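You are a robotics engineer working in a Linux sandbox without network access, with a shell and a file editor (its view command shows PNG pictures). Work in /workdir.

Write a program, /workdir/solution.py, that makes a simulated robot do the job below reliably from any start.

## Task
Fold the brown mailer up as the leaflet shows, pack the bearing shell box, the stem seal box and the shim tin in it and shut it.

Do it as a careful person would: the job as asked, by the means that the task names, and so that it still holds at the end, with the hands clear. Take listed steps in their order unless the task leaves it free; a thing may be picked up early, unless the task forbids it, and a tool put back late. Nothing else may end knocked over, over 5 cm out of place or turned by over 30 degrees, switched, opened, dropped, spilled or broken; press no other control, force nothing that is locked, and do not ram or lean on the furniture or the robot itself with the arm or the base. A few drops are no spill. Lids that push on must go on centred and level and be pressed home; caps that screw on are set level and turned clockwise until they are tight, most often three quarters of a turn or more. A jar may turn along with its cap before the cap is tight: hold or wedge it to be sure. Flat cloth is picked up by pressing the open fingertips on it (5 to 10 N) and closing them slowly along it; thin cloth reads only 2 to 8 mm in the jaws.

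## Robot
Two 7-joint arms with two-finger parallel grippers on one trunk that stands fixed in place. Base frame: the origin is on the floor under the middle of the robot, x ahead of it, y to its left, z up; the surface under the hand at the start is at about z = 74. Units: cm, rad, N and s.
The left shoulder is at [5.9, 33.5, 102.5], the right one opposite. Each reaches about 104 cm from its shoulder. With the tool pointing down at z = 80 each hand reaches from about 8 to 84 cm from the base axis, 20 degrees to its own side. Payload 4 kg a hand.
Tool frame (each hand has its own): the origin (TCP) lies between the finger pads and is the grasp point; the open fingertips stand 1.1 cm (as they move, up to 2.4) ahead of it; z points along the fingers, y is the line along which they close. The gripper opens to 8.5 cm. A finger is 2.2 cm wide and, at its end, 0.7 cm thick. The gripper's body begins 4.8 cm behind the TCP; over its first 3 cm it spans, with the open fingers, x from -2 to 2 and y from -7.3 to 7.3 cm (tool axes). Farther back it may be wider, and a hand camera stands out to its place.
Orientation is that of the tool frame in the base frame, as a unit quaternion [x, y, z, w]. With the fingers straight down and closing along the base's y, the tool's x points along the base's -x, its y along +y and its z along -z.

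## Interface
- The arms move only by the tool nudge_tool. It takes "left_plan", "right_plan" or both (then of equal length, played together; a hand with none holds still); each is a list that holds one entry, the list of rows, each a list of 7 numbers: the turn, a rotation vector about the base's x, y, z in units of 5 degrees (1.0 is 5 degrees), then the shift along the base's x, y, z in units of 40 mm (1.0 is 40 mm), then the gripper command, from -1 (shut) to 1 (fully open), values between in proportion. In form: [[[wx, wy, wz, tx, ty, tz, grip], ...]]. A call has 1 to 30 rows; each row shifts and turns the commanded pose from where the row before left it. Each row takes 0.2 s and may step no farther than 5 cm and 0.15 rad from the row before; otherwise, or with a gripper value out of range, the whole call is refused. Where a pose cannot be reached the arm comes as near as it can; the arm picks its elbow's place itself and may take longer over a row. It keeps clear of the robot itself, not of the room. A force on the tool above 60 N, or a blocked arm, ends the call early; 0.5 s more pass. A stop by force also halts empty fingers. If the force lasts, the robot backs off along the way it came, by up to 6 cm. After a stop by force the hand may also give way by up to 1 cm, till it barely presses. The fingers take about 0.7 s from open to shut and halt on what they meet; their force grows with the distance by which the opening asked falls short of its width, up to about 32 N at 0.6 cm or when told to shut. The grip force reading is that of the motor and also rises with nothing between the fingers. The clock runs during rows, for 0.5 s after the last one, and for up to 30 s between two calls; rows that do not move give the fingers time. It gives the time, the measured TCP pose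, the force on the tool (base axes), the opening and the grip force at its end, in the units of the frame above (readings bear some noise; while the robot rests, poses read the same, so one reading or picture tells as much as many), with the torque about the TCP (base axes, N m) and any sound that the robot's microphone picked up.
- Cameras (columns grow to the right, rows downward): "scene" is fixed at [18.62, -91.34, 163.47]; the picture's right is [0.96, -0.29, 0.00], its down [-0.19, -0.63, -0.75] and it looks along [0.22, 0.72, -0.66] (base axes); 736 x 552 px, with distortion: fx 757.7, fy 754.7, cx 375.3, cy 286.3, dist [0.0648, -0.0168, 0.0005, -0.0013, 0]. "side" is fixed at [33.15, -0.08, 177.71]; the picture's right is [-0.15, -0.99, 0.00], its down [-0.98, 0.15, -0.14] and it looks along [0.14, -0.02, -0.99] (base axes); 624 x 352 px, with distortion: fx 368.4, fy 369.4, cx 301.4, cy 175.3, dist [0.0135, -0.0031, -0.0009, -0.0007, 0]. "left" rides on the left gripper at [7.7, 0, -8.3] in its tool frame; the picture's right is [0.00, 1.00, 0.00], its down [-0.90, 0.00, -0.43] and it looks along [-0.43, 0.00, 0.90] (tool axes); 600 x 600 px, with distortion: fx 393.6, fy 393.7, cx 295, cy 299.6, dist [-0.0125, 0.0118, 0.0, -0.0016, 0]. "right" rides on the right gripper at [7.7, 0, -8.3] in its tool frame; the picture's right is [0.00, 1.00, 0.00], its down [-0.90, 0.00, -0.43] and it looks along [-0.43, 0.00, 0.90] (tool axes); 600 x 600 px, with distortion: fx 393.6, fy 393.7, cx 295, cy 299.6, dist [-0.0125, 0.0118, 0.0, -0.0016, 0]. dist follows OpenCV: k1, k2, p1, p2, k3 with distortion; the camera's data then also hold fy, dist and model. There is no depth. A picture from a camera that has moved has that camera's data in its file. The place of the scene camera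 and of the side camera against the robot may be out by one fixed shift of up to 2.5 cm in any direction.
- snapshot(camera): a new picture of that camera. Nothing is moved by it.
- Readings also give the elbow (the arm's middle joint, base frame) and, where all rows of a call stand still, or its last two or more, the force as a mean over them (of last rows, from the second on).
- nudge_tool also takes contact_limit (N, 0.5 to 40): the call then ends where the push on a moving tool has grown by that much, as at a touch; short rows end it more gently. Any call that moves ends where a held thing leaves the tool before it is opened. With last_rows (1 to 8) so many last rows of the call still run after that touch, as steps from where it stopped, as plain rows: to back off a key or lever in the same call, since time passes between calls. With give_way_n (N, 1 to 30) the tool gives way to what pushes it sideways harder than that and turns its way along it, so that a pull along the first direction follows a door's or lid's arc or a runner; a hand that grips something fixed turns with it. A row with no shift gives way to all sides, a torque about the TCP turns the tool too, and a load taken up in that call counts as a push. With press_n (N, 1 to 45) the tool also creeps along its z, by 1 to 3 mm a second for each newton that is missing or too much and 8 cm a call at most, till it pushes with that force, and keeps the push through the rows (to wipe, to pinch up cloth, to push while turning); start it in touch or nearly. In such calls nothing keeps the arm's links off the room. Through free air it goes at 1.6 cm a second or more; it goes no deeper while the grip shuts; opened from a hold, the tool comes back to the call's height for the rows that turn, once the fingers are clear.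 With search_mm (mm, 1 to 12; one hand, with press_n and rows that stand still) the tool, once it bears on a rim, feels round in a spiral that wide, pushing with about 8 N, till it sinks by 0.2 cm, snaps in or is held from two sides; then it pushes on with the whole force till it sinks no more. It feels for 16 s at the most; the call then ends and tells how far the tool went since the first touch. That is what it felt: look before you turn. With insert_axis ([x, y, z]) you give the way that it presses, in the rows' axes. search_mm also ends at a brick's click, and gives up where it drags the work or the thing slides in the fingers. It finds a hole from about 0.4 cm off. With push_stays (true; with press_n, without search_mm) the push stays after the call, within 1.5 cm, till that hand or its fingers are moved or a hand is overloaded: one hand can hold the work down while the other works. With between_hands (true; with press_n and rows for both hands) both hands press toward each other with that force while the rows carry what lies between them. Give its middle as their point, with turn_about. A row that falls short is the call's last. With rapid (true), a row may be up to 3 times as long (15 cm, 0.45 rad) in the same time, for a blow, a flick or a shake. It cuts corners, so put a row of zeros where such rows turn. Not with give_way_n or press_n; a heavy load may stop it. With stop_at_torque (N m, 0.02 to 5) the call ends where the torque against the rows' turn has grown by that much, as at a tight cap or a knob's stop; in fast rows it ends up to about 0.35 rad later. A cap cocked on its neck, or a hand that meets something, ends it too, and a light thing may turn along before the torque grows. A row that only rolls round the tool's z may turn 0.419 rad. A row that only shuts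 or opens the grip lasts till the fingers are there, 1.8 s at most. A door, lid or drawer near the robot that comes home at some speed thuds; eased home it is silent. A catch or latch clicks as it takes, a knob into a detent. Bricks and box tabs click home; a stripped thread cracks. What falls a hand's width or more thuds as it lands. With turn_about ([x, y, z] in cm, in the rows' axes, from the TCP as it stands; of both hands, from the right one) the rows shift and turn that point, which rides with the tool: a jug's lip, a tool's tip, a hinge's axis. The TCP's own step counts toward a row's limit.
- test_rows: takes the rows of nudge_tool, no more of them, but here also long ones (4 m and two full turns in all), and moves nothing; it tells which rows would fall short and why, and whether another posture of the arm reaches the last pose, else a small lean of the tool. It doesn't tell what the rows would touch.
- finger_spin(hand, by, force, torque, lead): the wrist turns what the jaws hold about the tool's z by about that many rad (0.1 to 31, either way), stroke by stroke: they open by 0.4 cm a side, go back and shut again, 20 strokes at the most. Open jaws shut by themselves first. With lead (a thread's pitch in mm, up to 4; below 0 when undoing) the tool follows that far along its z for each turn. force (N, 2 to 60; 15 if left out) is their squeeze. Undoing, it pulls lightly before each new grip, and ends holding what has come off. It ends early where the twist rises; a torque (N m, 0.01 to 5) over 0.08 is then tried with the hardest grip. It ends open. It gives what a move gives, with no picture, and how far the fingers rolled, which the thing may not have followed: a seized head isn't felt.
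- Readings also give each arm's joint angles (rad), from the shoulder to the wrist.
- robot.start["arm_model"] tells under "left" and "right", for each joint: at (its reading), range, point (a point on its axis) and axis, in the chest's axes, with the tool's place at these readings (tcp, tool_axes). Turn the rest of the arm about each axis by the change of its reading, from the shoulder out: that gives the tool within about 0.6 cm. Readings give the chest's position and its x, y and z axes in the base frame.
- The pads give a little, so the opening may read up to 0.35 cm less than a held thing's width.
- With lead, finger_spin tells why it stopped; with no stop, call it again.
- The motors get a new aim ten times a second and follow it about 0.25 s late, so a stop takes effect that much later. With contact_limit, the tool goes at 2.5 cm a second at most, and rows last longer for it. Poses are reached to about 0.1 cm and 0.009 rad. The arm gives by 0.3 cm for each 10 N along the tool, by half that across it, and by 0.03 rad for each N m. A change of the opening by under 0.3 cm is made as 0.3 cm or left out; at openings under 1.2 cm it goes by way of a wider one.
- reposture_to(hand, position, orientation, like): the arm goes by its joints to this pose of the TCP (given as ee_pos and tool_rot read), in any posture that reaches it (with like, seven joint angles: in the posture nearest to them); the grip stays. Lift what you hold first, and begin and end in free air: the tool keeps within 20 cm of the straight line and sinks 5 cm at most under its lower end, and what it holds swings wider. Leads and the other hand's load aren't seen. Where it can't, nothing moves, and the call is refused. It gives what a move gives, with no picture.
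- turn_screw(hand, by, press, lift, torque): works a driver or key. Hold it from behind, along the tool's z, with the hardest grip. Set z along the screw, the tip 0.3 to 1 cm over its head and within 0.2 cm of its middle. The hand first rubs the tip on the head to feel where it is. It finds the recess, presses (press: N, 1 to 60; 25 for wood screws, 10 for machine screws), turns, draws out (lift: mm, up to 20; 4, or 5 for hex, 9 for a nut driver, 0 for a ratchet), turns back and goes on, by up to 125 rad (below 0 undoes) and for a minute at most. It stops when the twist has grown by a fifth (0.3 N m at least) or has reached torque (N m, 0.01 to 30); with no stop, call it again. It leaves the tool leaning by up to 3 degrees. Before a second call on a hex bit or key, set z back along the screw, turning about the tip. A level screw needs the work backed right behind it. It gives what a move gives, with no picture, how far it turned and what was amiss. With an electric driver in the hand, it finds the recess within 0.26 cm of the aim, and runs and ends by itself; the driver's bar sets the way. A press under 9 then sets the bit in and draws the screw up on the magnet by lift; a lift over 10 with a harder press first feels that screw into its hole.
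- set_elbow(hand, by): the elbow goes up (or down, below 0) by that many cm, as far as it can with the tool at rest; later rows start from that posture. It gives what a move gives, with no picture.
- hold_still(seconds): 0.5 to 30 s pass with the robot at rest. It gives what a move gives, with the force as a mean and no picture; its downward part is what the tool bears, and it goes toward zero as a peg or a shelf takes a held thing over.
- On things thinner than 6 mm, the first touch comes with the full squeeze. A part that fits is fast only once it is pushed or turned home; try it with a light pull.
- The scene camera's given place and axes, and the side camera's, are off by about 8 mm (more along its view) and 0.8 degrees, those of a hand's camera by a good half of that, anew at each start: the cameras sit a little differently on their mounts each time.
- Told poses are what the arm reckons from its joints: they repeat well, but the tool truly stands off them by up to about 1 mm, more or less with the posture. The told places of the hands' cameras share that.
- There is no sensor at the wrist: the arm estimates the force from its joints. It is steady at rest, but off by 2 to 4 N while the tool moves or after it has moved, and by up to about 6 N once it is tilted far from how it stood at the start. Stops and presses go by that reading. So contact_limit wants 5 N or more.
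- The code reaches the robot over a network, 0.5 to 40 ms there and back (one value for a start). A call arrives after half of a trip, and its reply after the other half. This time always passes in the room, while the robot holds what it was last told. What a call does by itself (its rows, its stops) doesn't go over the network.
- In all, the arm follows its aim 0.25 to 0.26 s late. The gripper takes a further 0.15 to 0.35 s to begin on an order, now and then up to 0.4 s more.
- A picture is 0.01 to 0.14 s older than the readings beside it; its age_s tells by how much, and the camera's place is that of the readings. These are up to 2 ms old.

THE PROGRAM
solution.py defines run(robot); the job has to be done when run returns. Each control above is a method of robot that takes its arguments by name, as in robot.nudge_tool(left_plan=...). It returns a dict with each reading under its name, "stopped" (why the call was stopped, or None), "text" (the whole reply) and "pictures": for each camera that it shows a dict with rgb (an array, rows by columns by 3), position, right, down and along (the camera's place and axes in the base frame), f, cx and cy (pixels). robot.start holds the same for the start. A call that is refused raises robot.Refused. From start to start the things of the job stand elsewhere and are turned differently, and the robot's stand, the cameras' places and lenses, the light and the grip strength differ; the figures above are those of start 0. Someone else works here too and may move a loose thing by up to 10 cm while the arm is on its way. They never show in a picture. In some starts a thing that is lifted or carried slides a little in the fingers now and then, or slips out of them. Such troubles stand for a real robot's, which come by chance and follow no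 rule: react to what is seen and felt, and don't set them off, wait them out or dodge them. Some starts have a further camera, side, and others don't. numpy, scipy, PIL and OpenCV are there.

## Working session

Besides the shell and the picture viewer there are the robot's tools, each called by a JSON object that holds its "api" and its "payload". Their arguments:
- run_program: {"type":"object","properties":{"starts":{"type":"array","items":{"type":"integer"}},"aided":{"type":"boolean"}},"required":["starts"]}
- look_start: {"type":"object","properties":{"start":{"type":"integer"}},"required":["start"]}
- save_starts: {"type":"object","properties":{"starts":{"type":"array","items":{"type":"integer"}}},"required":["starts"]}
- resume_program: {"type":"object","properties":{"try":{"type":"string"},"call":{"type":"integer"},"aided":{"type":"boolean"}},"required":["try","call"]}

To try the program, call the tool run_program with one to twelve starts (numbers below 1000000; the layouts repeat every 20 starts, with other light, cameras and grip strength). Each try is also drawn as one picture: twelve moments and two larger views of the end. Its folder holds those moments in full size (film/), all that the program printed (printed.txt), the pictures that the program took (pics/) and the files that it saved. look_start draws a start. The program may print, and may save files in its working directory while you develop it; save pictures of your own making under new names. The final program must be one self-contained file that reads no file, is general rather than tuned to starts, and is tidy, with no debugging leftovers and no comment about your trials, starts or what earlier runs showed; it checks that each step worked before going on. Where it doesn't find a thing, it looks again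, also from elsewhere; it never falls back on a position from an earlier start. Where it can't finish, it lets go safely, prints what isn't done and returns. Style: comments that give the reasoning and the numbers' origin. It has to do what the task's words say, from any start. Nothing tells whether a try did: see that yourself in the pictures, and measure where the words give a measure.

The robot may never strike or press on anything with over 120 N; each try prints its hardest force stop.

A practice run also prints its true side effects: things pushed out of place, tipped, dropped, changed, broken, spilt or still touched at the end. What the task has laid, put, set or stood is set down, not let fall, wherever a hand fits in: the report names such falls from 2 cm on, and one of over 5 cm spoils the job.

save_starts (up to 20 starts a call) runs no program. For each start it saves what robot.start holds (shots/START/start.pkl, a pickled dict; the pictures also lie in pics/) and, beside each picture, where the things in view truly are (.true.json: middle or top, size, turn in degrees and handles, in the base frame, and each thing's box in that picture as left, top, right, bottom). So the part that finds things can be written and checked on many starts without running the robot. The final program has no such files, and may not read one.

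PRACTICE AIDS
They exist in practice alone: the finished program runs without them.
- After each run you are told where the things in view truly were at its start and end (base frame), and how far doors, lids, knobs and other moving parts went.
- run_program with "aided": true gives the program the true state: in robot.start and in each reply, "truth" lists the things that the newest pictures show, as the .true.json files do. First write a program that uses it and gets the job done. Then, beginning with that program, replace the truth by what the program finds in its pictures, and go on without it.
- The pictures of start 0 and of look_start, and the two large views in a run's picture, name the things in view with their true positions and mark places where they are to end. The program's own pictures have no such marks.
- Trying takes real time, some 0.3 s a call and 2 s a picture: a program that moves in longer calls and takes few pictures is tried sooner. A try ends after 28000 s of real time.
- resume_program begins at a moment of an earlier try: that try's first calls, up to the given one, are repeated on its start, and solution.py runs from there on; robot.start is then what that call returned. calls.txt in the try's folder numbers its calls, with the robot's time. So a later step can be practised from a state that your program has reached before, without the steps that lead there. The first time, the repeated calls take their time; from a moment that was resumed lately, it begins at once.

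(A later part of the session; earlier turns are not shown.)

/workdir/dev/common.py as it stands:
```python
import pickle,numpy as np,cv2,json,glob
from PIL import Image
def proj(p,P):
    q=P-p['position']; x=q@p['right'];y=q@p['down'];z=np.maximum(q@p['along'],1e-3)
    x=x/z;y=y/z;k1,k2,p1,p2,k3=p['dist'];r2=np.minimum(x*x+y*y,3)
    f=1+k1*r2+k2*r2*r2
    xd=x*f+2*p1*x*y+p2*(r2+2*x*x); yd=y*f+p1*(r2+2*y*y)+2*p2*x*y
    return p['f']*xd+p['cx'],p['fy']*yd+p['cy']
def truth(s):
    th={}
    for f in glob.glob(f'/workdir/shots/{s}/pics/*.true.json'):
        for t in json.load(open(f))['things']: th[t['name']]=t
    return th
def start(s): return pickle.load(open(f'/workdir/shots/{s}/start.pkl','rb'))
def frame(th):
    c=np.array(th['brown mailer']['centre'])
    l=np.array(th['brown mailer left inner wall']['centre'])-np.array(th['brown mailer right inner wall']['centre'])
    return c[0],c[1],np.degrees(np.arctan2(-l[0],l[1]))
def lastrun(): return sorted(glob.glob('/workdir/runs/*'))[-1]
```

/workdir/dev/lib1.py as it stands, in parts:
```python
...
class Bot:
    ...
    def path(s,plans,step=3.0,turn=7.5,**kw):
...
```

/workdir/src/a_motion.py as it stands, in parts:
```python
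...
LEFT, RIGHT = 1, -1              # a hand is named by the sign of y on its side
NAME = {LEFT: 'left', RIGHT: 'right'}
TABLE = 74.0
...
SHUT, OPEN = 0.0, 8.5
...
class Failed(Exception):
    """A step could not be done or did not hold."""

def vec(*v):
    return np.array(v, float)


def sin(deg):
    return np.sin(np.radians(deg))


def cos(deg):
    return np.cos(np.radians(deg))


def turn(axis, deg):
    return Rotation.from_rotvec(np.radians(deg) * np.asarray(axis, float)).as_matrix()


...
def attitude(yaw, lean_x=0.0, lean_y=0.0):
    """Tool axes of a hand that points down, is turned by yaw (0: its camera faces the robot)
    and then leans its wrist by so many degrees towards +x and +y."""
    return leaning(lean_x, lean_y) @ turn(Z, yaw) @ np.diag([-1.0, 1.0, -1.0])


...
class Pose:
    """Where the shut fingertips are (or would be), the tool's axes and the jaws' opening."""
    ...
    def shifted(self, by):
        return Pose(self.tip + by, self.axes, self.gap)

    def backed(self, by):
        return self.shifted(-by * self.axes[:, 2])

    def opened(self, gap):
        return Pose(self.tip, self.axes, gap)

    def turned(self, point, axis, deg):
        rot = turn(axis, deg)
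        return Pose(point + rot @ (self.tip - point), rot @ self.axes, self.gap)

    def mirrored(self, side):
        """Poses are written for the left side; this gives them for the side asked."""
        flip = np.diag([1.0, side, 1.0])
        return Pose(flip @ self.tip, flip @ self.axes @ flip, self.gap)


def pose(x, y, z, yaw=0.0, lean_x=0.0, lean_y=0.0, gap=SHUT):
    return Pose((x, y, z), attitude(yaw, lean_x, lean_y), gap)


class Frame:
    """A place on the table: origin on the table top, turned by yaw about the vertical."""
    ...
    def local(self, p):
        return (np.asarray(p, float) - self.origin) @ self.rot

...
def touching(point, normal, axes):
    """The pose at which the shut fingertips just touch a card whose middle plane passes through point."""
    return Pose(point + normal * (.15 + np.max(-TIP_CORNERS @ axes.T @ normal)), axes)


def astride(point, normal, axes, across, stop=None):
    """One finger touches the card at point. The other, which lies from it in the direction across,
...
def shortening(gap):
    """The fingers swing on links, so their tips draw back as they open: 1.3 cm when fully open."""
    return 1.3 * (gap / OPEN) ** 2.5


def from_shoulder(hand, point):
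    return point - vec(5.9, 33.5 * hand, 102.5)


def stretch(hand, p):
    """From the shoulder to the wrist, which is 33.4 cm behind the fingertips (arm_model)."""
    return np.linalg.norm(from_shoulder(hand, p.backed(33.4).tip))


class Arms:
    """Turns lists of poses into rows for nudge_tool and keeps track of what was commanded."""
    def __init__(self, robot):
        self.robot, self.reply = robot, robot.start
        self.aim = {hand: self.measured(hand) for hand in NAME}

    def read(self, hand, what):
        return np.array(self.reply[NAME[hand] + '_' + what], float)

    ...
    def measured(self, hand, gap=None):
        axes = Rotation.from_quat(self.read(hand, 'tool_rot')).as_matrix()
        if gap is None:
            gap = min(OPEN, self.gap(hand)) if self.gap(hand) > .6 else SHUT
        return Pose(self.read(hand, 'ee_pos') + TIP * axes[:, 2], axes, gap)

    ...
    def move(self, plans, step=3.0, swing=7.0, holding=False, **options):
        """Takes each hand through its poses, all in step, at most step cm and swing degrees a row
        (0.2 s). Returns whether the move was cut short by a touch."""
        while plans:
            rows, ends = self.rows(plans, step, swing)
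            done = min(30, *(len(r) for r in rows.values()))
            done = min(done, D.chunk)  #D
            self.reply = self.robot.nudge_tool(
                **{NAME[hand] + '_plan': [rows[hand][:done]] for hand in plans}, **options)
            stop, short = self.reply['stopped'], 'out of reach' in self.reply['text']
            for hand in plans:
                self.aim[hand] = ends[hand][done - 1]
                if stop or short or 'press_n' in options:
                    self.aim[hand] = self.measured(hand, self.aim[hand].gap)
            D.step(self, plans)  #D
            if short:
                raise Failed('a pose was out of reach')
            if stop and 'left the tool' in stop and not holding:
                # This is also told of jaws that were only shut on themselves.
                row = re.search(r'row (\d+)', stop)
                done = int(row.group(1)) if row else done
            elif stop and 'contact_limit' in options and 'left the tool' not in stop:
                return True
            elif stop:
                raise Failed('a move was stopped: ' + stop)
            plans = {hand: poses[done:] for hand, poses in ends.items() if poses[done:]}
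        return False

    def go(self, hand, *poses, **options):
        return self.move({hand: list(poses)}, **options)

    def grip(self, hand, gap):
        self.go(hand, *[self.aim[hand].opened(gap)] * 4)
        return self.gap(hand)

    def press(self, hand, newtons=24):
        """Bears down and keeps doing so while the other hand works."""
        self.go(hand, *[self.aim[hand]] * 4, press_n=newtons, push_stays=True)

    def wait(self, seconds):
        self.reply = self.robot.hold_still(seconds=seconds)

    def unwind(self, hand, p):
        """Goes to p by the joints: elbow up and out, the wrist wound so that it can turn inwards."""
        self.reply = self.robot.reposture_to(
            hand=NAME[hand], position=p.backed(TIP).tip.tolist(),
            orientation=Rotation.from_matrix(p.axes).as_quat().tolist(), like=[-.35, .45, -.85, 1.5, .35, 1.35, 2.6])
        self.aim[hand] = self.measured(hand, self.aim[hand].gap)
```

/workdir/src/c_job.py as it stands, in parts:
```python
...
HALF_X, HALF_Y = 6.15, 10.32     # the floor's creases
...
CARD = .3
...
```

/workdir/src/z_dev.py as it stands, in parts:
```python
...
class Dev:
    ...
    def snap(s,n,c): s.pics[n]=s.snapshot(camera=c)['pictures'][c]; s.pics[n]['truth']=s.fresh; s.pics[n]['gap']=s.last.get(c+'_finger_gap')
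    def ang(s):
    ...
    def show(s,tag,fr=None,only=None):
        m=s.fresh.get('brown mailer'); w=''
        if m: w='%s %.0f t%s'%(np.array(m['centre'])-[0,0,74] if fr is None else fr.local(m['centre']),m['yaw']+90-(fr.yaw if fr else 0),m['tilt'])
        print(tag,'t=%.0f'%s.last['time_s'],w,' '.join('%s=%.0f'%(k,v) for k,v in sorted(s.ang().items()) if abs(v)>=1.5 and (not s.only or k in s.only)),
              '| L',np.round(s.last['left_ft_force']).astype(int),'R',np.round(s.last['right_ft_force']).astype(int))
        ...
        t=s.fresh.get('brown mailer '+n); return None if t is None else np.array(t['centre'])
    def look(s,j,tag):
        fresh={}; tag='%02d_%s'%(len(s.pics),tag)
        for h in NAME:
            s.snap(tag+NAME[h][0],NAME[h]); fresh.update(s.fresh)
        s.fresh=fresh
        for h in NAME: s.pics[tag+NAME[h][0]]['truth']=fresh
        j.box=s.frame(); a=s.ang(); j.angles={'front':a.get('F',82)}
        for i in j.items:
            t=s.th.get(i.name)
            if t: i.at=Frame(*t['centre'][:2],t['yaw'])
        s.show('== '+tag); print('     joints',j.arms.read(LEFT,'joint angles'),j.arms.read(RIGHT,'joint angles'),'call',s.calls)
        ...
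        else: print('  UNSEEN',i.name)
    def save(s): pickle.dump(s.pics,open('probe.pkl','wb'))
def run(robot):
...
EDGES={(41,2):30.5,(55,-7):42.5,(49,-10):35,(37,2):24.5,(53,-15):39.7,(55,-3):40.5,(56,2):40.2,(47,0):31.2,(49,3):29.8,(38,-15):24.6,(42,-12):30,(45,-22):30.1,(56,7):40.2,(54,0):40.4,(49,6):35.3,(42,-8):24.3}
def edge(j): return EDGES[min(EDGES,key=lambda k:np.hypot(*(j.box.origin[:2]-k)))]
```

```bash
cd /workdir; cat dev/kin.py; cat dev/lay.py; python3 -c "
import sys; sys.path.insert(0,'dev')
from common import *
for s in range(20):
    th=truth(s); x,y,a=frame(th)
    print(s,'%.0f %.0f %.0f'%(x,y,a),[(k[:4],[round(c) for c in t['centre'][:2]],round(t.get('yaw',0))) for k,t in th.items() if 'mailer' not in k])
"
```

```text
import numpy as np,pickle
from scipy.spatial.transform import Rotation as Rot
_d=pickle.load(open('/workdir/shots/0/start.pkl','rb'))
CH=np.array([0,0,102.48])
def rv(a,t):
    K=np.array([[0,-a[2],a[1]],[a[2],0,-a[0]],[-a[1],a[0],0]]); return np.eye(3)+np.sin(t)*K+(1-np.cos(t))*K@K
class Arm:
    def __init__(s,h,d=_d):
        m=d['arm_model'][h]; s.at=np.array(m['at']); s.rng=np.array(m['range']); s.pt=np.array(m['point'])+CH
        s.ax=np.array(m['axis']); s.ax/=np.linalg.norm(s.ax,axis=1)[:,None]; s.tcp=np.array(m['tcp'])+CH; s.R0=np.array(m['tool_axes']).T; s.q=s.at.copy(); s.h=h
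    def fk(s,q):
        R=np.eye(3);t=np.zeros(3);P=[];A=[]
        for i in range(7):
            P.append(R@s.pt[i]+t);A.append(R@s.ax[i])
            Q=rv(s.ax[i],q[i]-s.at[i]); t=t+R@(s.pt[i]-Q@s.pt[i]); R=R@Q
        return R@s.tcp+t,R@s.R0,np.array(P),np.array(A)
    def ik(s,p,R,q=None,it=40):
        q=(s.q if q is None else q).copy()
        for k in range(it):
            x,Q,P,A=s.fk(q)
            e=np.r_[(p-x)/30,Rot.from_matrix(R@Q.T).as_rotvec()]
            if np.abs(e).max()<1e-3 and k>1: break
            J=np.vstack([np.cross(A,x-P).T/30,A.T])
            mar=np.minimum(q-s.rng[:,0],s.rng[:,1]-q); mid=s.rng.mean(1)
            g=np.where(mar<.35,np.sign(mid-q)*(.35-mar),0)*.3
            Jp=J.T@np.linalg.inv(J@J.T+1e-4*np.eye(6))
            dq=Jp@e+(np.eye(7)-Jp@J)@g
            dq*=min(1,.3/np.abs(dq).max())
            q=np.clip(q+dq,s.rng[:,0],s.rng[:,1])
        return q,np.abs(e).max()
def rot(ax,a): return Rot.from_euler(ax,a,degrees=True).as_matrix()
def orient(yaw,lx,ly): return Rot.from_rotvec(np.radians([-ly,lx,0])).as_matrix()@rot('z',yaw)@np.diag([-1.,1,-1])
def reach(h,tip,yaw,lx,ly):
    a=Arm(h); x0=a.tcp+[0,0,-2.41]; q=a.q
    for f in np.linspace(0,1,16)[1:]:
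        R=orient(yaw*f,lx*f,ly*f); q,e=a.ik(x0+(np.array(tip)-x0)*f-2.41*R[:,2],R,q,15)
    q,e=a.ik(np.array(tip)-2.41*R[:,2],R,q,60)
    return e<2e-3,q,a.fk(q)[2]
if __name__=='__main__':
    np.set_printoptions(precision=2,suppress=True,linewidth=200)
    for tip in ([25,-5,76],[35,-5,76],[45,-5,76],[60,-5,76],[45,-25,76]):
        print(tip,'rows lx -60..60, cols ly -75..30')
        for lx in range(-60,61,20):
            print('%4d'%lx,' '.join('#' if reach('right',tip,-90,lx,ly)[0] else '.' for ly in range(-75,31,15)))
from common import *
half=[(-13.07,0),(-13.07,10),(-12.7,13.3),(-11.3,15.8),(-6.4,15.8),(-6.3,17.3),(-5.6,25),(5.6,25),(6.3,17.3),(6.4,15.8),(11.3,15.8),(12.7,13.3),(13.2,9.5),(13.6,10.5),(14.9,12.5),(18.4,15.3),(22.4,15.3),(24.5,9.3),(25,8.8),(31.4,7),(31.4,0)]
out=np.array(half+[(x,-y) for x,y in half[::-1]])
S=3;W=np.full((4*300,5*390,3),255,np.uint8)
def R(a): a=np.radians(a);return np.array([[np.cos(a),-np.sin(a)],[np.sin(a),np.cos(a)]])
names=set()
for s in range(20):
    th=truth(s);x,y,a=frame(th)
    im=np.full((300,390,3),255,np.uint8)
    px=lambda p:np.round(np.c_[195-S*p[:,1],300-S*(p[:,0]-8)]).astype(np.int32)
    cv2.fillPoly(im,[px(out@R(a).T+[x,y])],(140,180,210))
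    txt=''
    for n,t in th.items():
        if n.startswith('brown') or n.startswith('goal'): continue
        names.add(n)
        c=np.array(t.get('centre',t.get('top')));sz=np.array(t['size'])
        q=np.array([(1,1),(1,-1),(-1,-1),(-1,1)])*sz[:2]/2@R(t.get('yaw',0)).T+c[:2]
        col={'bearing shell box':(0,0,220),'stem seal box':(200,60,0),'shim tin':(0,200,220)}.get(n,(90,90,90))
        cv2.fillPoly(im,[px(q)],col)
        l=(c[:2]-[x,y])@R(a); txt+=' %s(%.0f,%.0f)'%(n[:4],*l)
    for yy in(33.5,-33.5): cv2.circle(im,tuple(px(np.array([[10.,yy]]))[0].tolist()),12,(0,0,0))
    cv2.putText(im,str(s),(5,20),0,.7,(0,0,0),2);cv2.rectangle(im,(0,0),(389,299),(0,0,0))
    W[s//5*300:s//5*300+300,s%5*390:s%5*390+390]=im
    print(s,txt)
print(names)
cv2.imwrite('a.png',W)
0 41 2 -15 [('bear', [54, -36], 176), ('stem', [52, 42], 164), ('shim', [65, -22], -136)]
1 55 -7 3 [('bear', [67, -34], -107), ('stem', [86, 18], -107), ('shim', [55, -39], -100)]
2 49 -10 9 [('bear', [50, -42], 157), ('stem', [68, 28], -54), ('shim', [65, -45], -134)]
3 37 2 -20 [('bear', [55, -24], 11), ('stem', [65, 40], -2), ('shim', [42, -31], -121)]
4 53 -15 21 [('bear', [54, -48], 100), ('stem', [68, 14], 71), ('shim', [47, -37], 134)]
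5 55 -3 -9 [('bear', [61, -42], -100), ('stem', [67, 37], -152), ('shim', [65, -53], 44)]
6 56 2 8 [('bear', [64, -30], -10), ('stem', [64, 30], -70), ('shim', [54, -29], -25)]
7 47 0 14 [('bear', [42, -26], -50), ('stem', [49, 32], 85), ('shim', [61, -24], -19)]
8 49 3 2 [('bear', [44, -29], -174), ('stem', [58, 36], 175), ('shim', [73, -17], -79)]
9 47 0 15 [('bear', [59, -29], 77), ('stem', [72, 32], 83), ('shim', [66, -18], 151)]
10 38 -15 15 [('bear', [44, -42], 7), ('stem', [54, 17], -77), ('shim', [33, -41], 71)]
11 42 -12 21 [('bear', [63, -31], 147), ('stem', [52, 24], 111), ('shim', [58, -40], -162)]
12 45 -22 -7 [('bear', [54, -46], -30), ('stem', [58, 21], 17), ('shim', [64, -44], 5)]
13 56 7 -9 [('bear', [67, -29], 166), ('stem', [72, 31], -86), ('shim', [56, -34], -159)]
14 46 -3 -9 [('bear', [70, -24], 64), ('stem', [71, 28], -132), ('shim', [73, -34], -93)]
15 54 -0 -27 [('bear', [70, -28], -124), ('stem', [72, 28], -139), ('shim', [69, -38], 11)]
16 49 6 34 [('bear', [48, -29], -146), ('stem', [55, 37], -24), ('shim', [68, -39], -36)]
17 47 -8 -19 [('bear', [57, -41], 148), ('stem', [68, 11], 49), ('shim', [70, -31], 4)]
18 42 -8 25 [('bear', [46, -36], 16), ('stem', [36, 26], -37), ('shim', [60, -27], 150)]
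19 45 -11 12 [('bear', [52, -52], -38), ('stem', [53, 18], 118), ('shim', [59, -38], 107)]
```

View /workdir/runs/057_start41/film/00_0s.png

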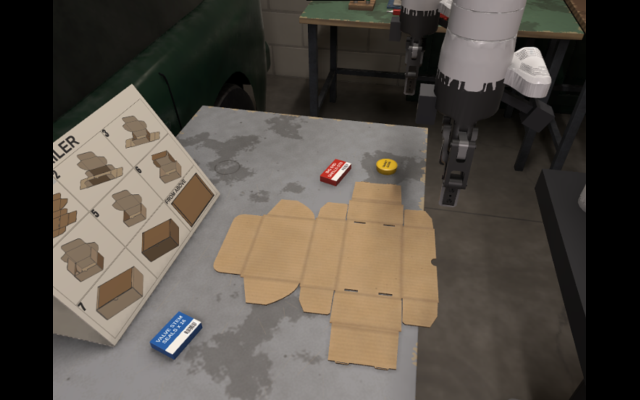

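```bash
cd /workdir; cat > dev/t1.py <<'E'
import sys; sys.path.insert(0,'/workdir/dev')
from common import truth,frame
from kin import Arm
exec(open('/workdir/src/a_motion.py').read()); exec(open('/workdir/src/c_job.py').read())
np.set_printoptions(precision=2,suppress=True,linewidth=200)
def path(box,hand):
    slant=25
    along, camera = -vec(sin(slant), cos(slant), 0), vec(cos(slant), -sin(slant), 0)
    grasp = Pose((9.8, 11.7, CARD / 2), np.c_[camera, np.cross(along, camera), along])
    def turning(tilt, angle, flex):
        return box(grasp.turned(vec(0, 10, CARD / 2), X, flex).turned(vec(HALF_X, 0, CARD / 2), Y, -angle).turned(vec(0, -25, 0), X, tilt), hand)
    flex=lambda angle: np.interp(angle, (50, 90, 120, 155), (15, 0, -10, -36))
    return [turning(20,0,0).backed(9).shifted(8*Z)]+[turning(*p) for p in np.linspace((20, 0, 0), (0, 50, 15), 6)]+[turning(0,a,flex(a)) for a in range(60,156,10)]+[turning(0,155,-36),turning(0,90,-12),turning(0,87,-12).backed(10).shifted(8*Z)]
for x,y,a in [(35.9,1.9,-20),(45.7,6.1,36),(39.4,1.9,0),(37,1.9,0),(39.9,-15.1,0),(45,-22.4,0),(49,6,0),(53,-7,0),(52,6.7,0),(43,2,0),(45,-10,0),(45,2,0),(41.2,-22.1,-10)]:
    print(x,y,a,end=': ')
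    for h in (LEFT,RIGHT):
        s=[stretch(h,p) for p in path(Frame(x,y,a),h)]
        print(NAME[h],'%.0f..%.0f'%(min(s),max(s)),end='  ')
    print()
E
python3 dev/t1.py
```

```text
35.9 1.9 -20: left 41..72  right 16..44  
45.7 6.1 36: left 18..44  right 60..91  
39.4 1.9 0: left 32..63  right 32..62  
37 1.9 0: left 30..61  right 29..60  
39.9 -15.1 0: left 35..62  right 37..68  
45 -22.4 0: left 42..68  right 45..75  
49 6 0: left 42..73  right 41..71  
53 -7 0: left 45..75  right 46..77  
52 6.7 0: left 45..76  right 44..74  
43 2 0: left 36..67  right 35..66  
45 -10 0: left 38..67  right 39..71  
45 2 0: left 38..68  right 37..68  
41.2 -22.1 -10: left 44..72  right 36..67  
```

```bash
cd /workdir; cp src/c_job.py dev/c_job_v3.py; python3 - <<'E'
s=open('src/a_motion.py').read()
a=s.index("            stop, short = self.reply['stopped']"); b=s.index("            plans = {hand: poses[done:]")
s=s[:a]+'''            self.heard += ' '.join(re.findall(r'heard: (.*)', self.reply['text']))
            stop = self.reply['stopped'] or ''
            short = re.search(r'out of reach[^(]*?row (\\d+)', self.reply['text'])
            for hand in plans:
                self.aim[hand] = ends[hand][done - 1]
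                if stop or short or 'press_n' in options:
                    self.aim[hand] = self.measured(hand, self.aim[hand].gap)
            D.step(self, plans)  #D
            if short:
                # A row or two that graze a joint's limit do no harm; more means that the path is barred.
                done, grazed = int(short.group(1)), grazed + 1
                if grazed > 3:
                    raise Failed('a pose was out of reach')
            elif 'left the tool' in stop:
                if holding:
                    raise Slipped('it slipped from the fingers')
                # This is also told of jaws that were only shut on themselves.
                row = re.search(r'row (\\d+)', stop)
                done = int(row.group(1)) if row else done
            elif stop and 'contact_limit' in options:
                return True
            elif stop:
                raise Failed('a move was stopped: ' + stop)
'''+s[b:]
s=s.replace('''        while plans:
            rows, ends''','''        grazed = 0
        while plans:
            rows, ends''')
s=s.replace("self.robot, self.reply = robot, robot.start\n","self.robot, self.reply, self.heard = robot, robot.start, ''\n")
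s=s.replace('''def vec(*v):''','''class Slipped(Failed):
    """The hand lost what it held."""


def vec(*v):''')
open('src/a_motion.py','w').write(s)
E
cat > src/c_job.py <<'E'


def way(angle):
    """The direction in the x-z plane at this angle above +x."""
    return vec(cos(angle), 0, sin(angle))


def distance_to(p, x_range, half_y):
    return np.hypot(max(x_range[0] - p[0], p[0] - x_range[1], 0), max(abs(p[1]) - half_y, 0))


def bearing(hand, point):
    out = from_shoulder(hand, point)
    return np.degrees(np.arctan2(out[1], out[0]))


def front_hold(y, lean, angle):
    """The fingers on both faces of the front wall, which stands at this angle, down to half its height."""
    return pose(-HALF_X, y, 3.5, 90, 0, lean).turned(vec(-HALF_X, 0, CARD / 2), Y, angle - 90)


def on_back_ear(tilt, angle):
    """The pinch on the left back ear while the blank is tipped about its right edge by tilt and the
    back wall stands at angle. The ear's own crease is bent so that the hand keeps off the table."""
    along, camera = -vec(sin(25), cos(25), 0), vec(cos(25), -sin(25), 0)
    grasp = Pose((9.8, 11.7, CARD / 2), np.c_[camera, np.cross(along, camera), along])
    flex = np.interp(angle, (0, 50, 90, 120, 155), (0, 15, 0, -10, -36))
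    return (grasp.turned(vec(0, 10, CARD / 2), X, flex).turned(vec(HALF_X, 0, CARD / 2), Y, -angle)
            .turned(vec(0, -25, 0), X, tilt))


def on_side_wall(slant, wall, roll, lean=0.0, outer=None, out=4.0):
    """One finger touches the inner wall, out cm from its crease, when the outer wall stands at wall and
    the two creases of its top add up to roll. The other finger is opened to y = outer."""
    def across(angle):
        return vec(0, cos(angle), sin(angle))

    axes, normal = attitude(0, -slant, lean), across(wall + roll - 90)
    point = vec(slant / 8 - 1.6, HALF_Y, CARD / 2) + WALL * across(wall) + TOP * across(wall + roll / 2)
    point += out * across(wall + roll)
    finger = touching(point, normal, axes)
    if wall + roll > 180:
        finger = Pose(point + normal * CARD / 2 + 1.1 * sin(slant) * Z, axes)
    gap = 0 if outer is None else outer - finger.tip[1]
    return finger.shifted(gap / 2 * Y).backed(-shortening(gap)).opened(gap)


class Hold:
    """A way to take a thing: the width between the jaws and the hand's pose in the thing's frame."""

    def __init__(self, frame, width, lean, offset):
        self.frame, self.width = frame, width
        far = lean < -20
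        self.pose = pose(-offset, 0, .9 if far else .35, 0, lean, gap=min(width + 2.4, OPEN))
        self.pose = self.pose.backed(-shortening(width) * far)

    def at(self, frame=None, height=0.0):
        return (frame or self.frame)(self.pose).shifted(height * Z)


class Job:
    def __init__(self, robot):
        self.arms = Arms(robot)
        self.sight = Sight(robot, self.arms)
        self.items = self.sight.items
        self.goal = self.station = self.back_hand = self.flat_route = self.route = None

    @property
    def box(self):
        return self.sight.box

    @property
    def angles(self):
        return self.sight.angles

    # ---------------------------------------------------------------- looking and planning

    def rest(self, hand):
        x, y = self.box.origin[:2]
        return pose(max(x - 7, 36), y + 20 * hand, TABLE + 27, 0, 0, 22 * hand)

    def clear(self, *hands):
        self.arms.move({hand: [self.rest(hand)] for hand in hands or NAME})

    def look(self, *hands, **expected):
        self.clear(*hands)
        self.sight.follow(hands or tuple(NAME), expected)

    def survey(self):
        arms, sight = self.arms, self.sight
        for hand in NAME:
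            arms.unwind(hand, pose(46, 24 * hand, TABLE + 28))
        for p in (pose(36, 22, TABLE + 28, 0, 5), pose(56, 28, TABLE + 28, 0, -20)):
            arms.move({hand: [p.mirrored(hand)] for hand in NAME})
            sight.gather()
        sight.find_blank()
        middle = Frame(*self.box.origin[:2], 0)
        arms.move({hand: [middle(pose(0, 17, 22, 90), hand)] for hand in NAME})
        sight.gather()
        self.clear()
        sight.gather()
        sight.calibrate()

    def overhang_missing(self):
        return self.box.point((-HALF_X - WALL, 4 * np.sign(self.box.yaw), 0))[0] - (self.sight.edge - 2.2)

    def plan(self):
        x, y, yaw = *self.box.origin[:2], self.box.yaw
        dragged = x - max(self.overhang_missing(), 0)
        path = [on_back_ear(20, 0).backed(9).shifted(8 * Z)] + [on_back_ear(0, a) for a in range(50, 156, 15)]
        options = []
        for hand in NAME:
            for turned in hand * np.arange(-4, 36, 2):
                for along in (dragged, x + 2):
                    reach = [stretch(hand, Frame(along, y, turned)(p, hand)) for p in path]
                    miss = max(32 - min(reach), max(reach) - 70, 0)
                    options.append((10 * miss + abs(turned - yaw) + along - dragged, hand, along, turned))
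        _, self.back_hand, along, turned = min(options)
        self.station = Frame(along, y, turned)
        self.goal = Frame(max(45, self.sight.edge + 9), np.clip(y, -8, 2), 0)
        marks = vec(x, y, yaw), vec(dragged, y, yaw), vec(along, y, turned)
        self.flat_route = [Frame(*p) for a, b in zip(marks, marks[1:]) for p in np.linspace(a, b, 6)]
        self.route = [Frame(*p) for drift in (vec(0, 0, 3 * self.back_hand), vec(-2, 0, -9 * self.back_hand))
                      for p in np.linspace(marks[2] + drift, vec(*self.goal.origin[:2], 0), 6)]
        print('plan', marks, self.goal.origin, self.back_hand, min(options)[0])  #D

    # ---------------------------------------------------------------- the three things

    def hand_for(self, point):
        return LEFT if point[1] > self.box.origin[1] else RIGHT

    def holds(self, item, hand, far=False):
        """The ways in which the hand can take the item, the least turn of the wrist first."""
        (x, y, _), ahead = item.at.origin, bearing(hand, item.at.origin)
        if far:
            sides = [(0, item.size[1])] + [(90, item.size[0])] * (item.size[0] < OPEN - 1)
            turns = [(0 if item.round else (item.at.yaw + t - ahead + 90) % 180 - 90, w) for t, w in sides]
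            holds = [Hold(Frame(x, y, ahead + t), w, -35, 0) for t, w in sorted(turns, key=lambda t: abs(t[0]))]
        else:
            turns = (20, 90, 160) if item.round else [(hand * (item.at.yaw - ahead) + 5) % 180 - 5]
            holds = [Hold(Frame(x, y, ahead + hand * t), item.size[1], item.lean, item.offset) for t in turns]
        return [h for h in holds if all(28 < stretch(hand, h.at(height=z)) < 71.5 for z in (0, 6))]

    def above(self, hand, p):
        while stretch(hand, p) > 70:
            p = p.shifted(-turn(Z, bearing(hand, p.tip)) @ X)
        return p

    def pick(self, item, far=False):
        arms, hand = self.arms, self.hand_for(item.at.origin)
        height = 17
        for _ in range(8):
            holds = self.holds(item, hand, far)
            if not holds:
                break
            before = item.at
            arms.go(hand, self.above(hand, holds[0].at(height=height)))
            if not self.sight.spot(item, hand):
                break
            if height > 6 or np.linalg.norm(item.at.origin - before.origin) > 1.5:
                height = 6
                continue
            hold = holds[0]
            twist = 0 if item.round else (item.at.yaw - before.yaw + 90) % 180 - 90
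            hold.frame = Frame(*item.at.origin[:2], hold.frame.yaw + twist)
            arms.go(hand, hold.at(height=5), hold.at(height=2))
            if not arms.go(hand, hold.at(), step=.5, contact_limit=8) and abs(arms.grip(hand, SHUT) - hold.width) < .6:
                print('  picked', item.name, arms.gap(hand))  #D
                return hand, hold
            arms.grip(hand, hold.pose.gap)
            arms.go(hand, arms.aim[hand].shifted(5 * Z))
            height = 17
        raise Failed('could not take the ' + item.name)

    def carry(self, hand, hold, *poses):
        self.arms.go(hand, *[p.opened(SHUT) for p in poses], step=2.5, swing=6, holding=True)
        if abs(self.arms.gap(hand) - hold.width) > .6:
            raise Slipped('it slipped from the fingers')

    def set_down(self, hand, hold, at, room):
        arms = self.arms
        self.carry(hand, hold, hold.at(at, 2))
        touch = arms.go(hand, hold.at(at, -.1).opened(SHUT), step=.4, contact_limit=8, holding=True)
        print('  set', touch, arms.aim[hand].tip - hold.at(at).tip, arms.gap(hand))  #D
        arms.grip(hand, min(hold.width + room, OPEN))
        arms.go(hand, arms.aim[hand].shifted(3 * Z), step=1.5)

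    def room_at(self, item, point):
        room = min([distance_to(f.local(point), (-6.3, 6.3), 25) for f in self.flat_route + self.route] +
                   [distance_to(f.local(point), (-13.1, 31.4), 15.8) + 1 for f in self.flat_route] +
                   [distance_to(f.local(point), (-7, 8), 15.8) for f in self.route] + [99]) - item.radius
        return min(room - 1, distance_to(self.goal.local(point), (6, 8), 15.3) - 13.5)

    def make_room(self, item):
        hand = self.hand_for(item.at.origin)
        far = not self.holds(item, hand)
        if self.room_at(item, item.at.origin) > 0 and not far:
            return
        spots = []
        for point in self.sight.bare_spots():
            reach = np.linalg.norm(from_shoulder(hand, point)[:2])
            apart = min(np.linalg.norm(point - i.at.origin) for i in self.items if i is not item)
            if self.hand_for(point) == hand and 38 + 14 * far < reach < 66 and apart > 10:
                room = self.room_at(item, point)
                spots.append((min(room, 1.5) - .02 * np.linalg.norm(point - item.at.origin), *point[:2]))
        if not spots:
            return
        _, x, y = max(spots)
        print('park', item.name, item.at.origin, '->', x, y, self.room_at(item, vec(x, y, TABLE)))  #D
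        to = Frame(x, y, bearing(hand, vec(x, y, TABLE)) + 20 * hand * (not far))
        hand, hold = self.pick(item, far)
        self.carry(hand, hold, hold.at(height=2.8), hold.at(to, 2.8))
        self.set_down(hand, hold, to, 2.4)
        self.arms.go(hand, self.above(hand, hold.at(to, 12)))
        item.at = to
        self.sight.spot(item, hand)
        self.clear(hand)

    def pack(self, item):
        arms, box = self.arms, self.box
        hand, hold = self.pick(item)
        x, y = item.slot
        first = np.clip(y, -1.8, 1.8)

        def place(along, aside, yaw, z=TABLE):
            return Frame(*self.box.point((along, aside, 0))[:2], yaw, z)

        start = box.local(hold.frame.origin)
        path = [hold.at(height=2.8)]
        if start[0] > 0:
            path += [hold.at(place(along, max(hand * start[1], 27) * hand, hold.frame.yaw), 2.8) for along in (start[0], -2)]
        self.carry(hand, hold, *path, hold.at(place(-2, 19 * hand, box.yaw), 2.8))
        self.look(-hand)
        box = self.box
        inside = place(x, first, box.yaw, TABLE + CARD)
        self.carry(hand, hold, hold.at(place(-2, 16 * hand, box.yaw), 9.5), hold.at(inside, 9.2))
        self.set_down(hand, hold, inside, .7)
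        if y != first:
            side = np.sign(y)

            def pushing(to, z):
                return box(pose(x, to - side * (item.size[1] / 2 + 1.35), z, 0, item.lean))

            arms.grip(hand, SHUT)
            arms.go(hand, pushing(first - .5 * side, 3.5), pushing(first - .5 * side, 2.4))
            arms.go(hand, pushing(first - .5 * side, .9), pushing(y, .9), step=.5, contact_limit=8)
            arms.go(hand, pushing(y - .5 * side, .9))
        arms.go(hand, arms.aim[hand].shifted(10 * Z))
        item.at = place(x, y, box.yaw, TABLE + CARD)
        self.sight.spot(item, hand)
        self.look()
        print('  in box', item.name, self.box.local(item.at.origin), item.at.yaw - self.box.yaw)  #D

    # ---------------------------------------------------------------- holding the mailer

    def take_front(self, hand, y, lean, angle=None, to=None):
        """Pinches the front wall, sets it to angle and slides the mailer to the place asked."""
        arms, box, now = self.arms, self.box, np.clip(self.angles['front'], 78, 89)
        angle = angle or now
        hold = front_hold(y, lean, now).opened(4.5)
        over = hold.backed(5)
        arms.go(hand, box(over.shifted(vec(-5, 0, 6)), hand), box(over, hand))
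        if arms.go(hand, box(hold, hand), step=.5, contact_limit=10) or not .15 < arms.grip(hand, SHUT) < .45:
            raise Failed('the fingers missed the front wall')
        hold = front_hold(y, lean, angle)
        arms.go(hand, box(hold, hand), swing=3)
        if to and (np.linalg.norm(to.origin - box.origin) > 1 or abs(to.yaw - box.yaw) > 2):
            lifted = hold.shifted(.4 * Z)
            arms.go(hand, box(lifted, hand), to(lifted, hand), to(hold, hand), step=1, swing=3)
            self.sight.box = box = to
        self.look(-hand, front=angle)
        seen = self.box.local(box.origin)
        if abs(seen[0]) > .8 or abs(seen[1]) > 2 or abs(self.box.yaw - box.yaw) > 3:
            raise Failed('the mailer is not where the fingers should have brought it')
        self.sight.box = Frame(*box.point((0, -seen[1], 0))[:2], box.yaw)
        return front_hold(y + hand * seen[1], lean, angle)

    def let_go(self, hand):
        self.arms.grip(hand, 4)
        over = self.arms.aim[hand].backed(5)
        self.arms.go(hand, over, over.shifted(self.box.rot @ vec(-5, 0, 6)), self.rest(hand))

    def press_floor(self, hand, hold, newtons):
        """Puts the fingertips on the floor's far half and looks whether the blank is still there."""
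        arms, box = self.arms, self.box
        arms.go(hand, box(hold.backed(12), hand), box(hold.backed(.4), hand))
        arms.press(hand, newtons)
        self.look(-hand)
        if np.linalg.norm(self.box.origin - box.origin) > 1.5:
            raise Failed('the blank has been moved')

    # ---------------------------------------------------------------- folding

    def front_wall(self):
        arms = self.arms
        # The end of the wall that is nearer to the table's edge is lifted.
        end = 4 * np.sign(self.box.yaw)
        hand = LEFT if self.box.origin[1] < 0 else RIGHT
        holder = -hand
        lean = -20
        axes = attitude(90, lean)
        up, face = -axes[:, 2], vec(cos(lean), 0, -sin(lean))
        hinge = vec(-HALF_X, end * hand, CARD / 2)

        def pushing(angle, inside=0.0):
            along, outward = way(180 - angle), way(270 - angle)
            if angle < 90 + lean:
                p = Pose(hinge + WALL * along + .15 * outward - 2 * up + (inside - 1.35) * face, axes)
            else:
                p = touching(hinge + 5.2 * along, outward, axes)
            return self.box(p, hand)

        hold = pose(4, 2 - end * hand, CARD, 90, 10)
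        for _ in range(5):
            need = self.overhang_missing()
            if need < .4:
                break
            self.press_floor(holder, hold, 12)
            arms.go(holder, arms.aim[holder].shifted(-X * min(2 * need, 8)), step=.7, press_n=12)
            arms.go(holder, arms.aim[holder].backed(8))
            self.look()
        self.press_floor(holder, hold, 24)
        arms.go(hand, pushing(0, -.8).backed(14), pushing(0, -.8).backed(3.5))
        if arms.go(hand, pushing(0, -.8), step=.5, contact_limit=8):
            raise Failed('the fingers did not get past the edge of the front wall')
        arms.go(hand, pushing(0, .3), step=.3)
        arms.go(hand, *[pushing(a, .3) for a in (5, 10, 15, 20, 30, 40, 50, 60, *range(70, 146, 15))], pushing(148), step=.8)
        arms.wait(5)
        D.show('held', self.box)
        arms.go(hand, *[pushing(a) for a in (130, 110, 90, 75)], step=1.5)
        arms.move({h: [arms.aim[h].backed(14)] for h in NAME})
        self.clear(holder)
        self.look(front=81)

    def back_wall(self):
        arms, hand = self.arms, self.back_hand
        holder = -hand
        hold = self.take_front(holder, 3, 0, to=self.station)
        box = self.box

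        def holding(tilt):
            return box(hold.turned(vec(0, 25, 0), X, -tilt), holder)

        def turning(tilt, angle):
            return box(on_back_ear(tilt, angle), hand)

        arms.go(holder, *[holding(t) for t in (5, 10, 15, 20)], step=1, swing=2.5)
        start = turning(20, 0).opened(5)
        arms.go(hand, start.backed(9).shifted(8 * Z), start.backed(7), start)
        arms.grip(hand, SHUT)
        D.show('pinched %.2f' % arms.gap(hand), box)
        path = np.linspace((20, 0), (0, 50), 11)[1:]
        arms.move({hand: [turning(*p) for p in path], holder: [holding(p[0]) for p in path]}, step=1, swing=3)
        self.let_go(holder)
        arms.go(hand, *[turning(0, a) for a in (*range(60, 121, 10), 128, 136, 143, 150, 155)], step=1, swing=4)
        arms.wait(5)
        D.show('held', box)
        back = [turning(0, 120).turned(box.point((HALF_X, 0, CARD / 2)), box.rot @ Y, a) for a in (15, 30, 33)]
        arms.go(hand, *[turning(0, a) for a in (145, 135, 120)], *back, step=1, swing=4)
        arms.grip(hand, 3)
        arms.go(hand, arms.aim[hand].backed(7), arms.aim[hand].backed(10).shifted(8 * Z))
        self.look(back=86)

    def square_up(self):
        hand = LEFT if self.box.origin[1] < 0 else RIGHT
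        self.take_front(hand, 4, 8, to=self.goal)
        self.let_go(hand)
        self.look(front=81)

    def ears(self, hand):
        arms = self.arms
        self.take_front(-hand, 5, 15, 86, self.goal)
        box = self.box
        for end in (1, -1):
            up, inward = vec(end * cos(85), 0, sin(85)), vec(-end * sin(85), 0, cos(85))
            hinge = vec(end * HALF_X, 10, CARD / 2) + 3.2 * up

            def pushing(angle):
                part = np.clip(angle / 90, 0, 1)
                axes = attitude(0, -15 * part, 55 - 15 * part) if end > 0 else attitude(0, 0, 15)
                along, outward = cos(angle) * Y + sin(angle) * inward, sin(angle) * Y - cos(angle) * inward
                return box(touching(hinge + 4 * along, outward, axes), hand)

            start = pushing(-40 if end > 0 else -25)
            arms.go(hand, start.backed(8).shifted(6 * Z), start.backed(6), start)
            arms.go(hand, *[pushing(a) for a in range(-15, 151, 15)], step=1.2)
            arms.wait(4.5)
            D.show('deep', box)
            arms.go(hand, *[pushing(a) for a in (135, 120, 100, 80, 65)], pushing(65).backed(9), step=1.5)
            if end > 0:
                arms.go(hand, box(pose(-2, 24, 14, 0, 0, 25), hand))
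        self.clear(hand)
        self.let_go(-hand)
        self.look(front=81, back=78, **{side('front ear', hand): 84, side('back ear', hand): 84})
        self.arms.move({h: [self.rest(h).shifted(12 * X)] for h in NAME})
        self.sight.follow(tuple(NAME), {})
        self.clear()

    def raise_side(self, hand):
        arms, holder = self.arms, -hand
        hold = self.take_front(holder, 5, 15, 89, self.goal)
        box = self.box

        def holding(tilt):
            return box(hold.turned(vec(0, HALF_Y + CARD / 2, 0), X, -tilt), holder)

        arms.go(holder, holding(9.5), holding(19), step=1, swing=2.5)
        path = [box(on_side_wall(5, *p), hand) for p in ((22, 14, 62), (45, 24, 46), (65, 32, 35), (85, 40, 30))]
        under = path[0]
        arms.go(hand, under.shifted(box.rot @ vec(0, 12 * hand, 8)), under.shifted(box.rot @ vec(0, 9 * hand, 0)), under)
        arms.go(holder, holding(9.5), holding(0), step=1, swing=2.5)
        arms.go(hand, *path[1:], step=1.2)
        arms.wait(2)
        arms.go(hand, path[2], path[1], path[1].backed(8), self.rest(hand), step=2)
        self.let_go(holder)
        self.look(front=82, **{side('outer', hand): 45, side('top', hand): 7})

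    def right_back_wall(self, hand):
        arms, box, axes = self.arms, self.box, attitude(0, 15, 50)

        def pushing(angle):
            return box(touching(vec(HALF_X, 7.5, CARD / 2) + 5.3 * way(angle), way(angle - 90), axes), hand)

        arms.go(hand, pushing(55).backed(22), pushing(55))
        arms.go(hand, pushing(70), pushing(80), pushing(93), step=.6)
        arms.wait(7)
        arms.go(hand, pushing(65), pushing(65).backed(22), step=2)

    def roll_side(self, hand):
        arms, holder = self.arms, -hand
        self.take_front(holder, 5, 15, 88, self.goal)
        box = self.box
        if self.angles[side('outer', holder)] < 80:
            self.right_back_wall(hand)
        D.show('hold', box)

        def pushing(*state):
            return box(on_side_wall(25, *state), hand)

        def clamping(z, y=10.0, gap=SHUT):
            return box(pose(1.5, y, z, 0, -25, 0, gap), hand)

        arms.go(hand, pushing(35, 15, 40).backed(8), pushing(35, 15, 40))
        arms.go(hand, pushing(50, 24, 35), pushing(65, 32, 28), pushing(80, 42, 10), pushing(85, 58), step=1)
        arms.go(hand, *[pushing(85, 58, 0, y) for y in np.linspace(9.3, 12.6, 7)])
        arms.go(hand, pushing(86, 76, 0, 12.5), pushing(86, 94, 0, 12.4), pushing(86, 112, 0, 12.1), step=.4)
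        arms.heard = ''
        arms.go(hand, *[pushing(87, r, 0, y) for r, y in np.linspace((116, 11.9), (132, 11.1), 6)],
                *[pushing(89, r, 0, y, d) for r, y, d in np.linspace((135, 11.05, 4.2), (158, 10.7, 6), 8)])
        D.show('158', box)
        for _ in range(3):
            arms.go(hand, *[clamping(2, y, gap) for y, gap in np.linspace((9.2, 2.4), (10, 0), 5)], *[clamping(2)] * 4)
            D.show('%.2f' % arms.gap(hand), box)
            arms.go(hand, clamping(-.7), step=.2)
            D.show('down %.2f %s' % (arms.gap(hand), box.local(arms.measured(hand).tip)), box)
            arms.go(hand, clamping(1.3))
            if 'click' in arms.heard:
                break
            arms.grip(hand, 2)
        arms.grip(hand, 3)
        arms.go(hand, arms.aim[hand].backed(9), self.rest(hand))
        self.let_go(holder)
        self.look(front=89, back=88, **{side(part, hand): 90 for part in ('outer', 'top', 'inner', 'front ear', 'back ear')})

    def flap(self, hand, deep=115):
        arms, box = self.arms, self.box
        crease = vec(HALF_X + .2, 0, 19.02)
        grasp = Pose(crease + (0, 6, 3), attitude(270, 0, 90))

        def folded(angle):
            return box(grasp.turned(crease, Y, -angle), hand)

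        start = folded(0).opened(5)
        arms.go(hand, box(pose(0, 26, 26, 180, 0, 45), hand), start.backed(12), start)
        arms.grip(hand, SHUT)
        D.show('pinch %.2f' % arms.gap(hand), box)
        arms.go(hand, *[folded(a) for a in np.linspace(0, deep, 13)[1:]], swing=5)
        arms.wait(4)
        arms.go(hand, *[folded(a) for a in np.linspace(deep, .6 * deep, 6)[1:]], swing=5)
        arms.grip(hand, 3)
        arms.go(hand, arms.aim[hand].backed(12).opened(SHUT))

    def wing(self, hand, deep=159):
        arms, box = self.arms, self.box
        axes = attitude(90, 0, 65)

        def pushing(angle, stop=None):
            along, outward = vec(-sin(angle), cos(angle), 0), vec(cos(angle), sin(angle), 0)
            return box(astride(vec(HALF_X, 9.2, 12.5) + 4 * along, outward, axes, X, stop), hand)

        arms.go(hand, pushing(-20).backed(10), pushing(-20))
        arms.go(hand, *[pushing(a) for a in (0, 15, 30, 45, 60, 75, 88)], step=1)
        arms.go(hand, *[pushing(88, x) for x in np.linspace(2.5, 7, 6)])
        arms.go(hand, *[pushing(a, x) for a, x in np.linspace((92, 7), (deep, 6.4), 12)], step=.4)
        D.show('deep', box)
        arms.wait(4)
        arms.go(hand, *[pushing(a, x) for a, x in np.linspace((deep, 6.4), (80, 7), 6)], pushing(80, 7).backed(10).opened(SHUT))
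        self.clear(hand)

    def lid_flaps(self, hand):
        self.take_front(-hand, 3, 5, 89, self.goal)
        if hand == LEFT:
            self.flap(hand)
        self.wing(hand)
        self.let_go(-hand)
        self.look(flap=65, **{side('wing', hand): 90})

    def shut_lid(self):
        arms, box = self.arms, self.box
        hand = LEFT if box.origin[1] > 0 else RIGHT
        holder = -hand
        hinge = vec(HALF_X, 0, CARD / 2 + WALL)

        def between(near, far):
            span = far - near
            gap = np.linalg.norm(span)
            p = pose(*(near + far) / 2, 90, -np.degrees(np.arctan2(span[2], span[0])), gap=gap)
            return box(p.backed(-shortening(gap)), hand)

        def on_flap(lid, flap, down):
            return hinge + 11.95 * way(90 + lid) + down * way(90 + lid + flap) + CARD / 2 * way(lid + flap)

        def on_lid(lid):
            return hinge + np.interp(lid, (10, 55), (10.9, 7.65)) * way(90 + lid) + CARD / 2 * way(lid)

        stop = box(touching(vec(HALF_X + .1, 3, 5), X, attitude(0, 12, 63)), holder)
        arms.go(holder, stop.backed(20).shifted(box.rot @ vec(1, 0, 3)), stop.shifted(box.rot @ X), stop)
        near, far = on_flap(10, 84, 4.2), on_lid(10)
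        wide = between(near, far + 2.5 * X)
        arms.go(hand, wide.shifted(box.rot @ vec(1, 20 * hand, 7)), wide.shifted(box.rot @ vec(1, 0, 7)), wide.shifted(box.rot @ vec(1, 0, 3)))
        arms.go(hand, wide, step=.7)
        arms.go(hand, *[between(near, p) for p in np.linspace(far + 2.5 * X, far, 6)])
        D.show('caught', box)
        for part in (((22, 86, 4.2), (35, 88, 4.2)), ((45, 93, 4.2), (51, 104, 4.2)), ((57, 113, 4.2), (64, 110, 3.8)),
                     ((70, 106, 3.1), (75, 102, 2.2))):
            arms.go(hand, *[between(on_flap(*p), on_lid(p[0])) for p in part], step=.5)
            D.show('%d g%.2f/%.2f' % (part[-1][0], arms.gap(hand), arms.aim[hand].gap), box)
            if arms.gap(hand) > arms.aim[hand].gap + .6:
                raise Failed('wedged')
        arms.go(hand, *[between(on_lid(75) - g * way(15), on_lid(75)) for g in np.linspace(4.5, 8, 6)])
        arms.go(hand, *[between(on_lid(lid) - 8 * way(15), on_lid(lid)) for lid in (80, 86, 90, 92)], step=.5)
        arms.wait(6)
        D.show('held', box)
        arms.move({h: [arms.aim[h].backed(14)] for h in NAME})
        self.look(lid=89, flap=90)

    def do(self):
        self.survey()
        self.plan()
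        for item in self.items:
            self.make_room(item)
        self.front_wall()
        self.back_wall()
        self.square_up()
        for step in (self.ears, self.raise_side, self.roll_side):
            for hand in NAME:
                D.mark(step.__name__)
                step(hand)
        self.flat_route = self.route = []
        for item in self.items:
            self.pack(item)
        for hand in NAME:
            self.lid_flaps(hand)
        self.shut_lid()
E
cat > src/b_sight.py <<'E'


# The blank, in its own frame: origin under the floor's middle, x towards the lid, y to the left.
HALF_X, HALF_Y = 6.15, 10.32     # the floor's creases
WALL = 6.92                      # from a floor crease to the wall's top
TOP = .69                        # the strip between a side's outer and inner wall
CARD = .3


def side(part, hand):
    return NAME[hand] + ' ' + part


class Item:
    def __init__(self, name, size, slot, lean=0.0, offset=0.0):
        self.name, self.size, self.slot, self.lean, self.offset = name, vec(*size), slot, lean, offset
        self.round = size[0] == size[1]
        self.radius = size[0] / 2 if self.round else np.hypot(*size[:2]) / 2
        self.at = None


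class Sight:
    def __init__(self, robot, arms):
        self.box = self.edge = None
        self.arms = arms
        self.angles = {'front': 0, 'left outer': 0, 'right outer': 0}
        self.items = [Item('shim tin', (5.3, 5.3, 1.6), (2.5, -5.9), lean=-15),
                      Item('stem seal box', (7, 5, 1.7), (-1, 6.05)),
                      Item('bearing shell box', (8.5, 4.6, 1.7), (.3, -.55), offset=1.5)]

    def gather(self): D.look(self, 'survey', NAME, {})
    def find_blank(self): self.edge = edge(self)
    def calibrate(self): self.known = np.array([i.at.origin for i in self.items] + [self.box.point((0, y, 0)) for y in (-25, 25)])
    def follow(self, hands, expected): self.angles.update(expected); D.look(self, 'look', hands, expected)
    def spot(self, item, hand): return D.spot(self, item, hand)
    def bare_spots(self):
        return [vec(x, y, TABLE) for x in np.arange(self.edge + 8, self.box.origin[0] + 25) for y in np.arange(self.known[:, 1].min() - 3, self.known[:, 1].max() + 3)]
E
python3 - <<'E'
s=open('/workdir/src/z_dev.py').read()
a=s.index("    def look(s,j,tag):"); b=s.index("    def save(s)")
s=s[:a]+'''    def mark(s,t): print('--',t)
    def look(s,j,tag,hands,expected):
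        import sys
        who=sys._getframe(2).f_code.co_name; who=sys._getframe(3).f_code.co_name if who=='look' else who
        fresh={}; tag='%03d_%s_'%(len(s.pics),who)
        for h in hands:
            s.snap(tag+NAME[h][0],NAME[h]); fresh.update(s.fresh)
        s.fresh=fresh
        for h in hands: s.pics[tag+NAME[h][0]].update(truth=fresh,expected=dict(j.angles),before=None if j.box is None else (*j.box.origin[:2],j.box.yaw),hands={k:(j.arms.measured(k).tip,j.arms.measured(k).axes,j.arms.gap(k)) for k in NAME})
        j.box=s.frame(); a=s.ang()
        for i in j.items:
            t=s.th.get(i.name)
            if t: i.at=Frame(*t['centre'][:2],t['yaw'])
        if len(hands)>1 and who!='survey': s.show('== '+tag); print('     joints',j.arms.read(LEFT,'joint angles'),j.arms.read(RIGHT,'joint angles'),'call',s.calls)
    def spot(s,j,i,h):
        n='%03d_%s'%(len(s.pics),i.name); s.snap(n,NAME[h]); t=s.fresh.get(i.name); s.pics[n]['hand']=h
        if t: i.at=Frame(*t['centre'][:2],t['yaw'])
        else: print('  UNSEEN',i.name)
        return True
'''+s[b:]
s=s.replace("def edge(j): return EDGES[min(EDGES,key=lambda k:np.hypot(*(j.box.origin[:2]-k)))]","def edge(j): return EDGES[min(EDGES,key=lambda k:np.hypot(*(j.box.origin[:2]-k)))]\ndef resume(j,**a):\n    j.sight.angles.update(a); D.look(j.sight,'start',NAME,{}); j.goal=j.box; j.flat_route=j.route=[]")
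open('/workdir/src/z_dev.py','w').write(s)
E
cat dev/edge.py; python3 dev/edge.py 2>/dev/null | head -22
```

```text
from common import *
for s in range(20):
    p=start(s)['pictures'];x0,y0,a=frame(truth(s));o=[]
    for c in('side','scene'):
        xs=np.arange(19,55,.2);ys=np.arange(y0-50,y0+50,.5)
        P=np.stack(np.broadcast_arrays(xs[:,None],ys[None],74.),-1)
        u,v=proj(p[c],P);g=cv2.remap(p[c]['rgb'][...,2].astype('f4'),u.astype('f4'),v.astype('f4'),1)
        d=np.clip(g[3:]-g[:-3],-20,20).mean(1);o.append(round(xs[d.argmax()]+.3,1))
    print(s,o,round(x0-o[0],1),end=' | ')
0 [np.float64(30.5), np.float64(30.5)] 10.3 | 1 [np.float64(41.5), np.float64(44.3)] 13.7 | 2 [np.float64(35.9), np.float64(33.9)] 13.3 | 3 [np.float64(23.7), np.float64(25.7)] 13.7 | 4 [np.float64(39.7), np.float64(39.7)] 13.1 | 5 [np.float64(40.9), np.float64(40.3)] 14.3 | 6 [np.float64(40.1), np.float64(40.5)] 15.8 | 7 [np.float64(31.3), np.float64(31.1)] 15.4 | 8 [np.float64(30.1), np.float64(29.7)] 19.2 | 9 [np.float64(35.1), np.float64(33.7)] 11.6 | 10 [np.float64(24.5), np.float64(25.1)] 13.4 | 11 [np.float64(30.9), np.float64(29.1)] 11.1 | 12 [np.float64(30.1), np.float64(30.1)] 14.8 | 13 [np.float64(40.3), np.float64(40.1)] 16.0 | 14 [np.float64(34.5), np.float64(19.5)] 11.9 | 15 [np.float64(41.1), np.float64(40.1)] 13.2 | 16 [np.float64(34.7), np.float64(36.1)] 14.5 | 17 [np.float64(21.1), np.float64(35.5)] 25.7 | 18 [np.float64(25.1), np.float64(23.5)] 16.5 | 19 [np.float64(19.7), np.float64(36.3)] 25.5 | 
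```

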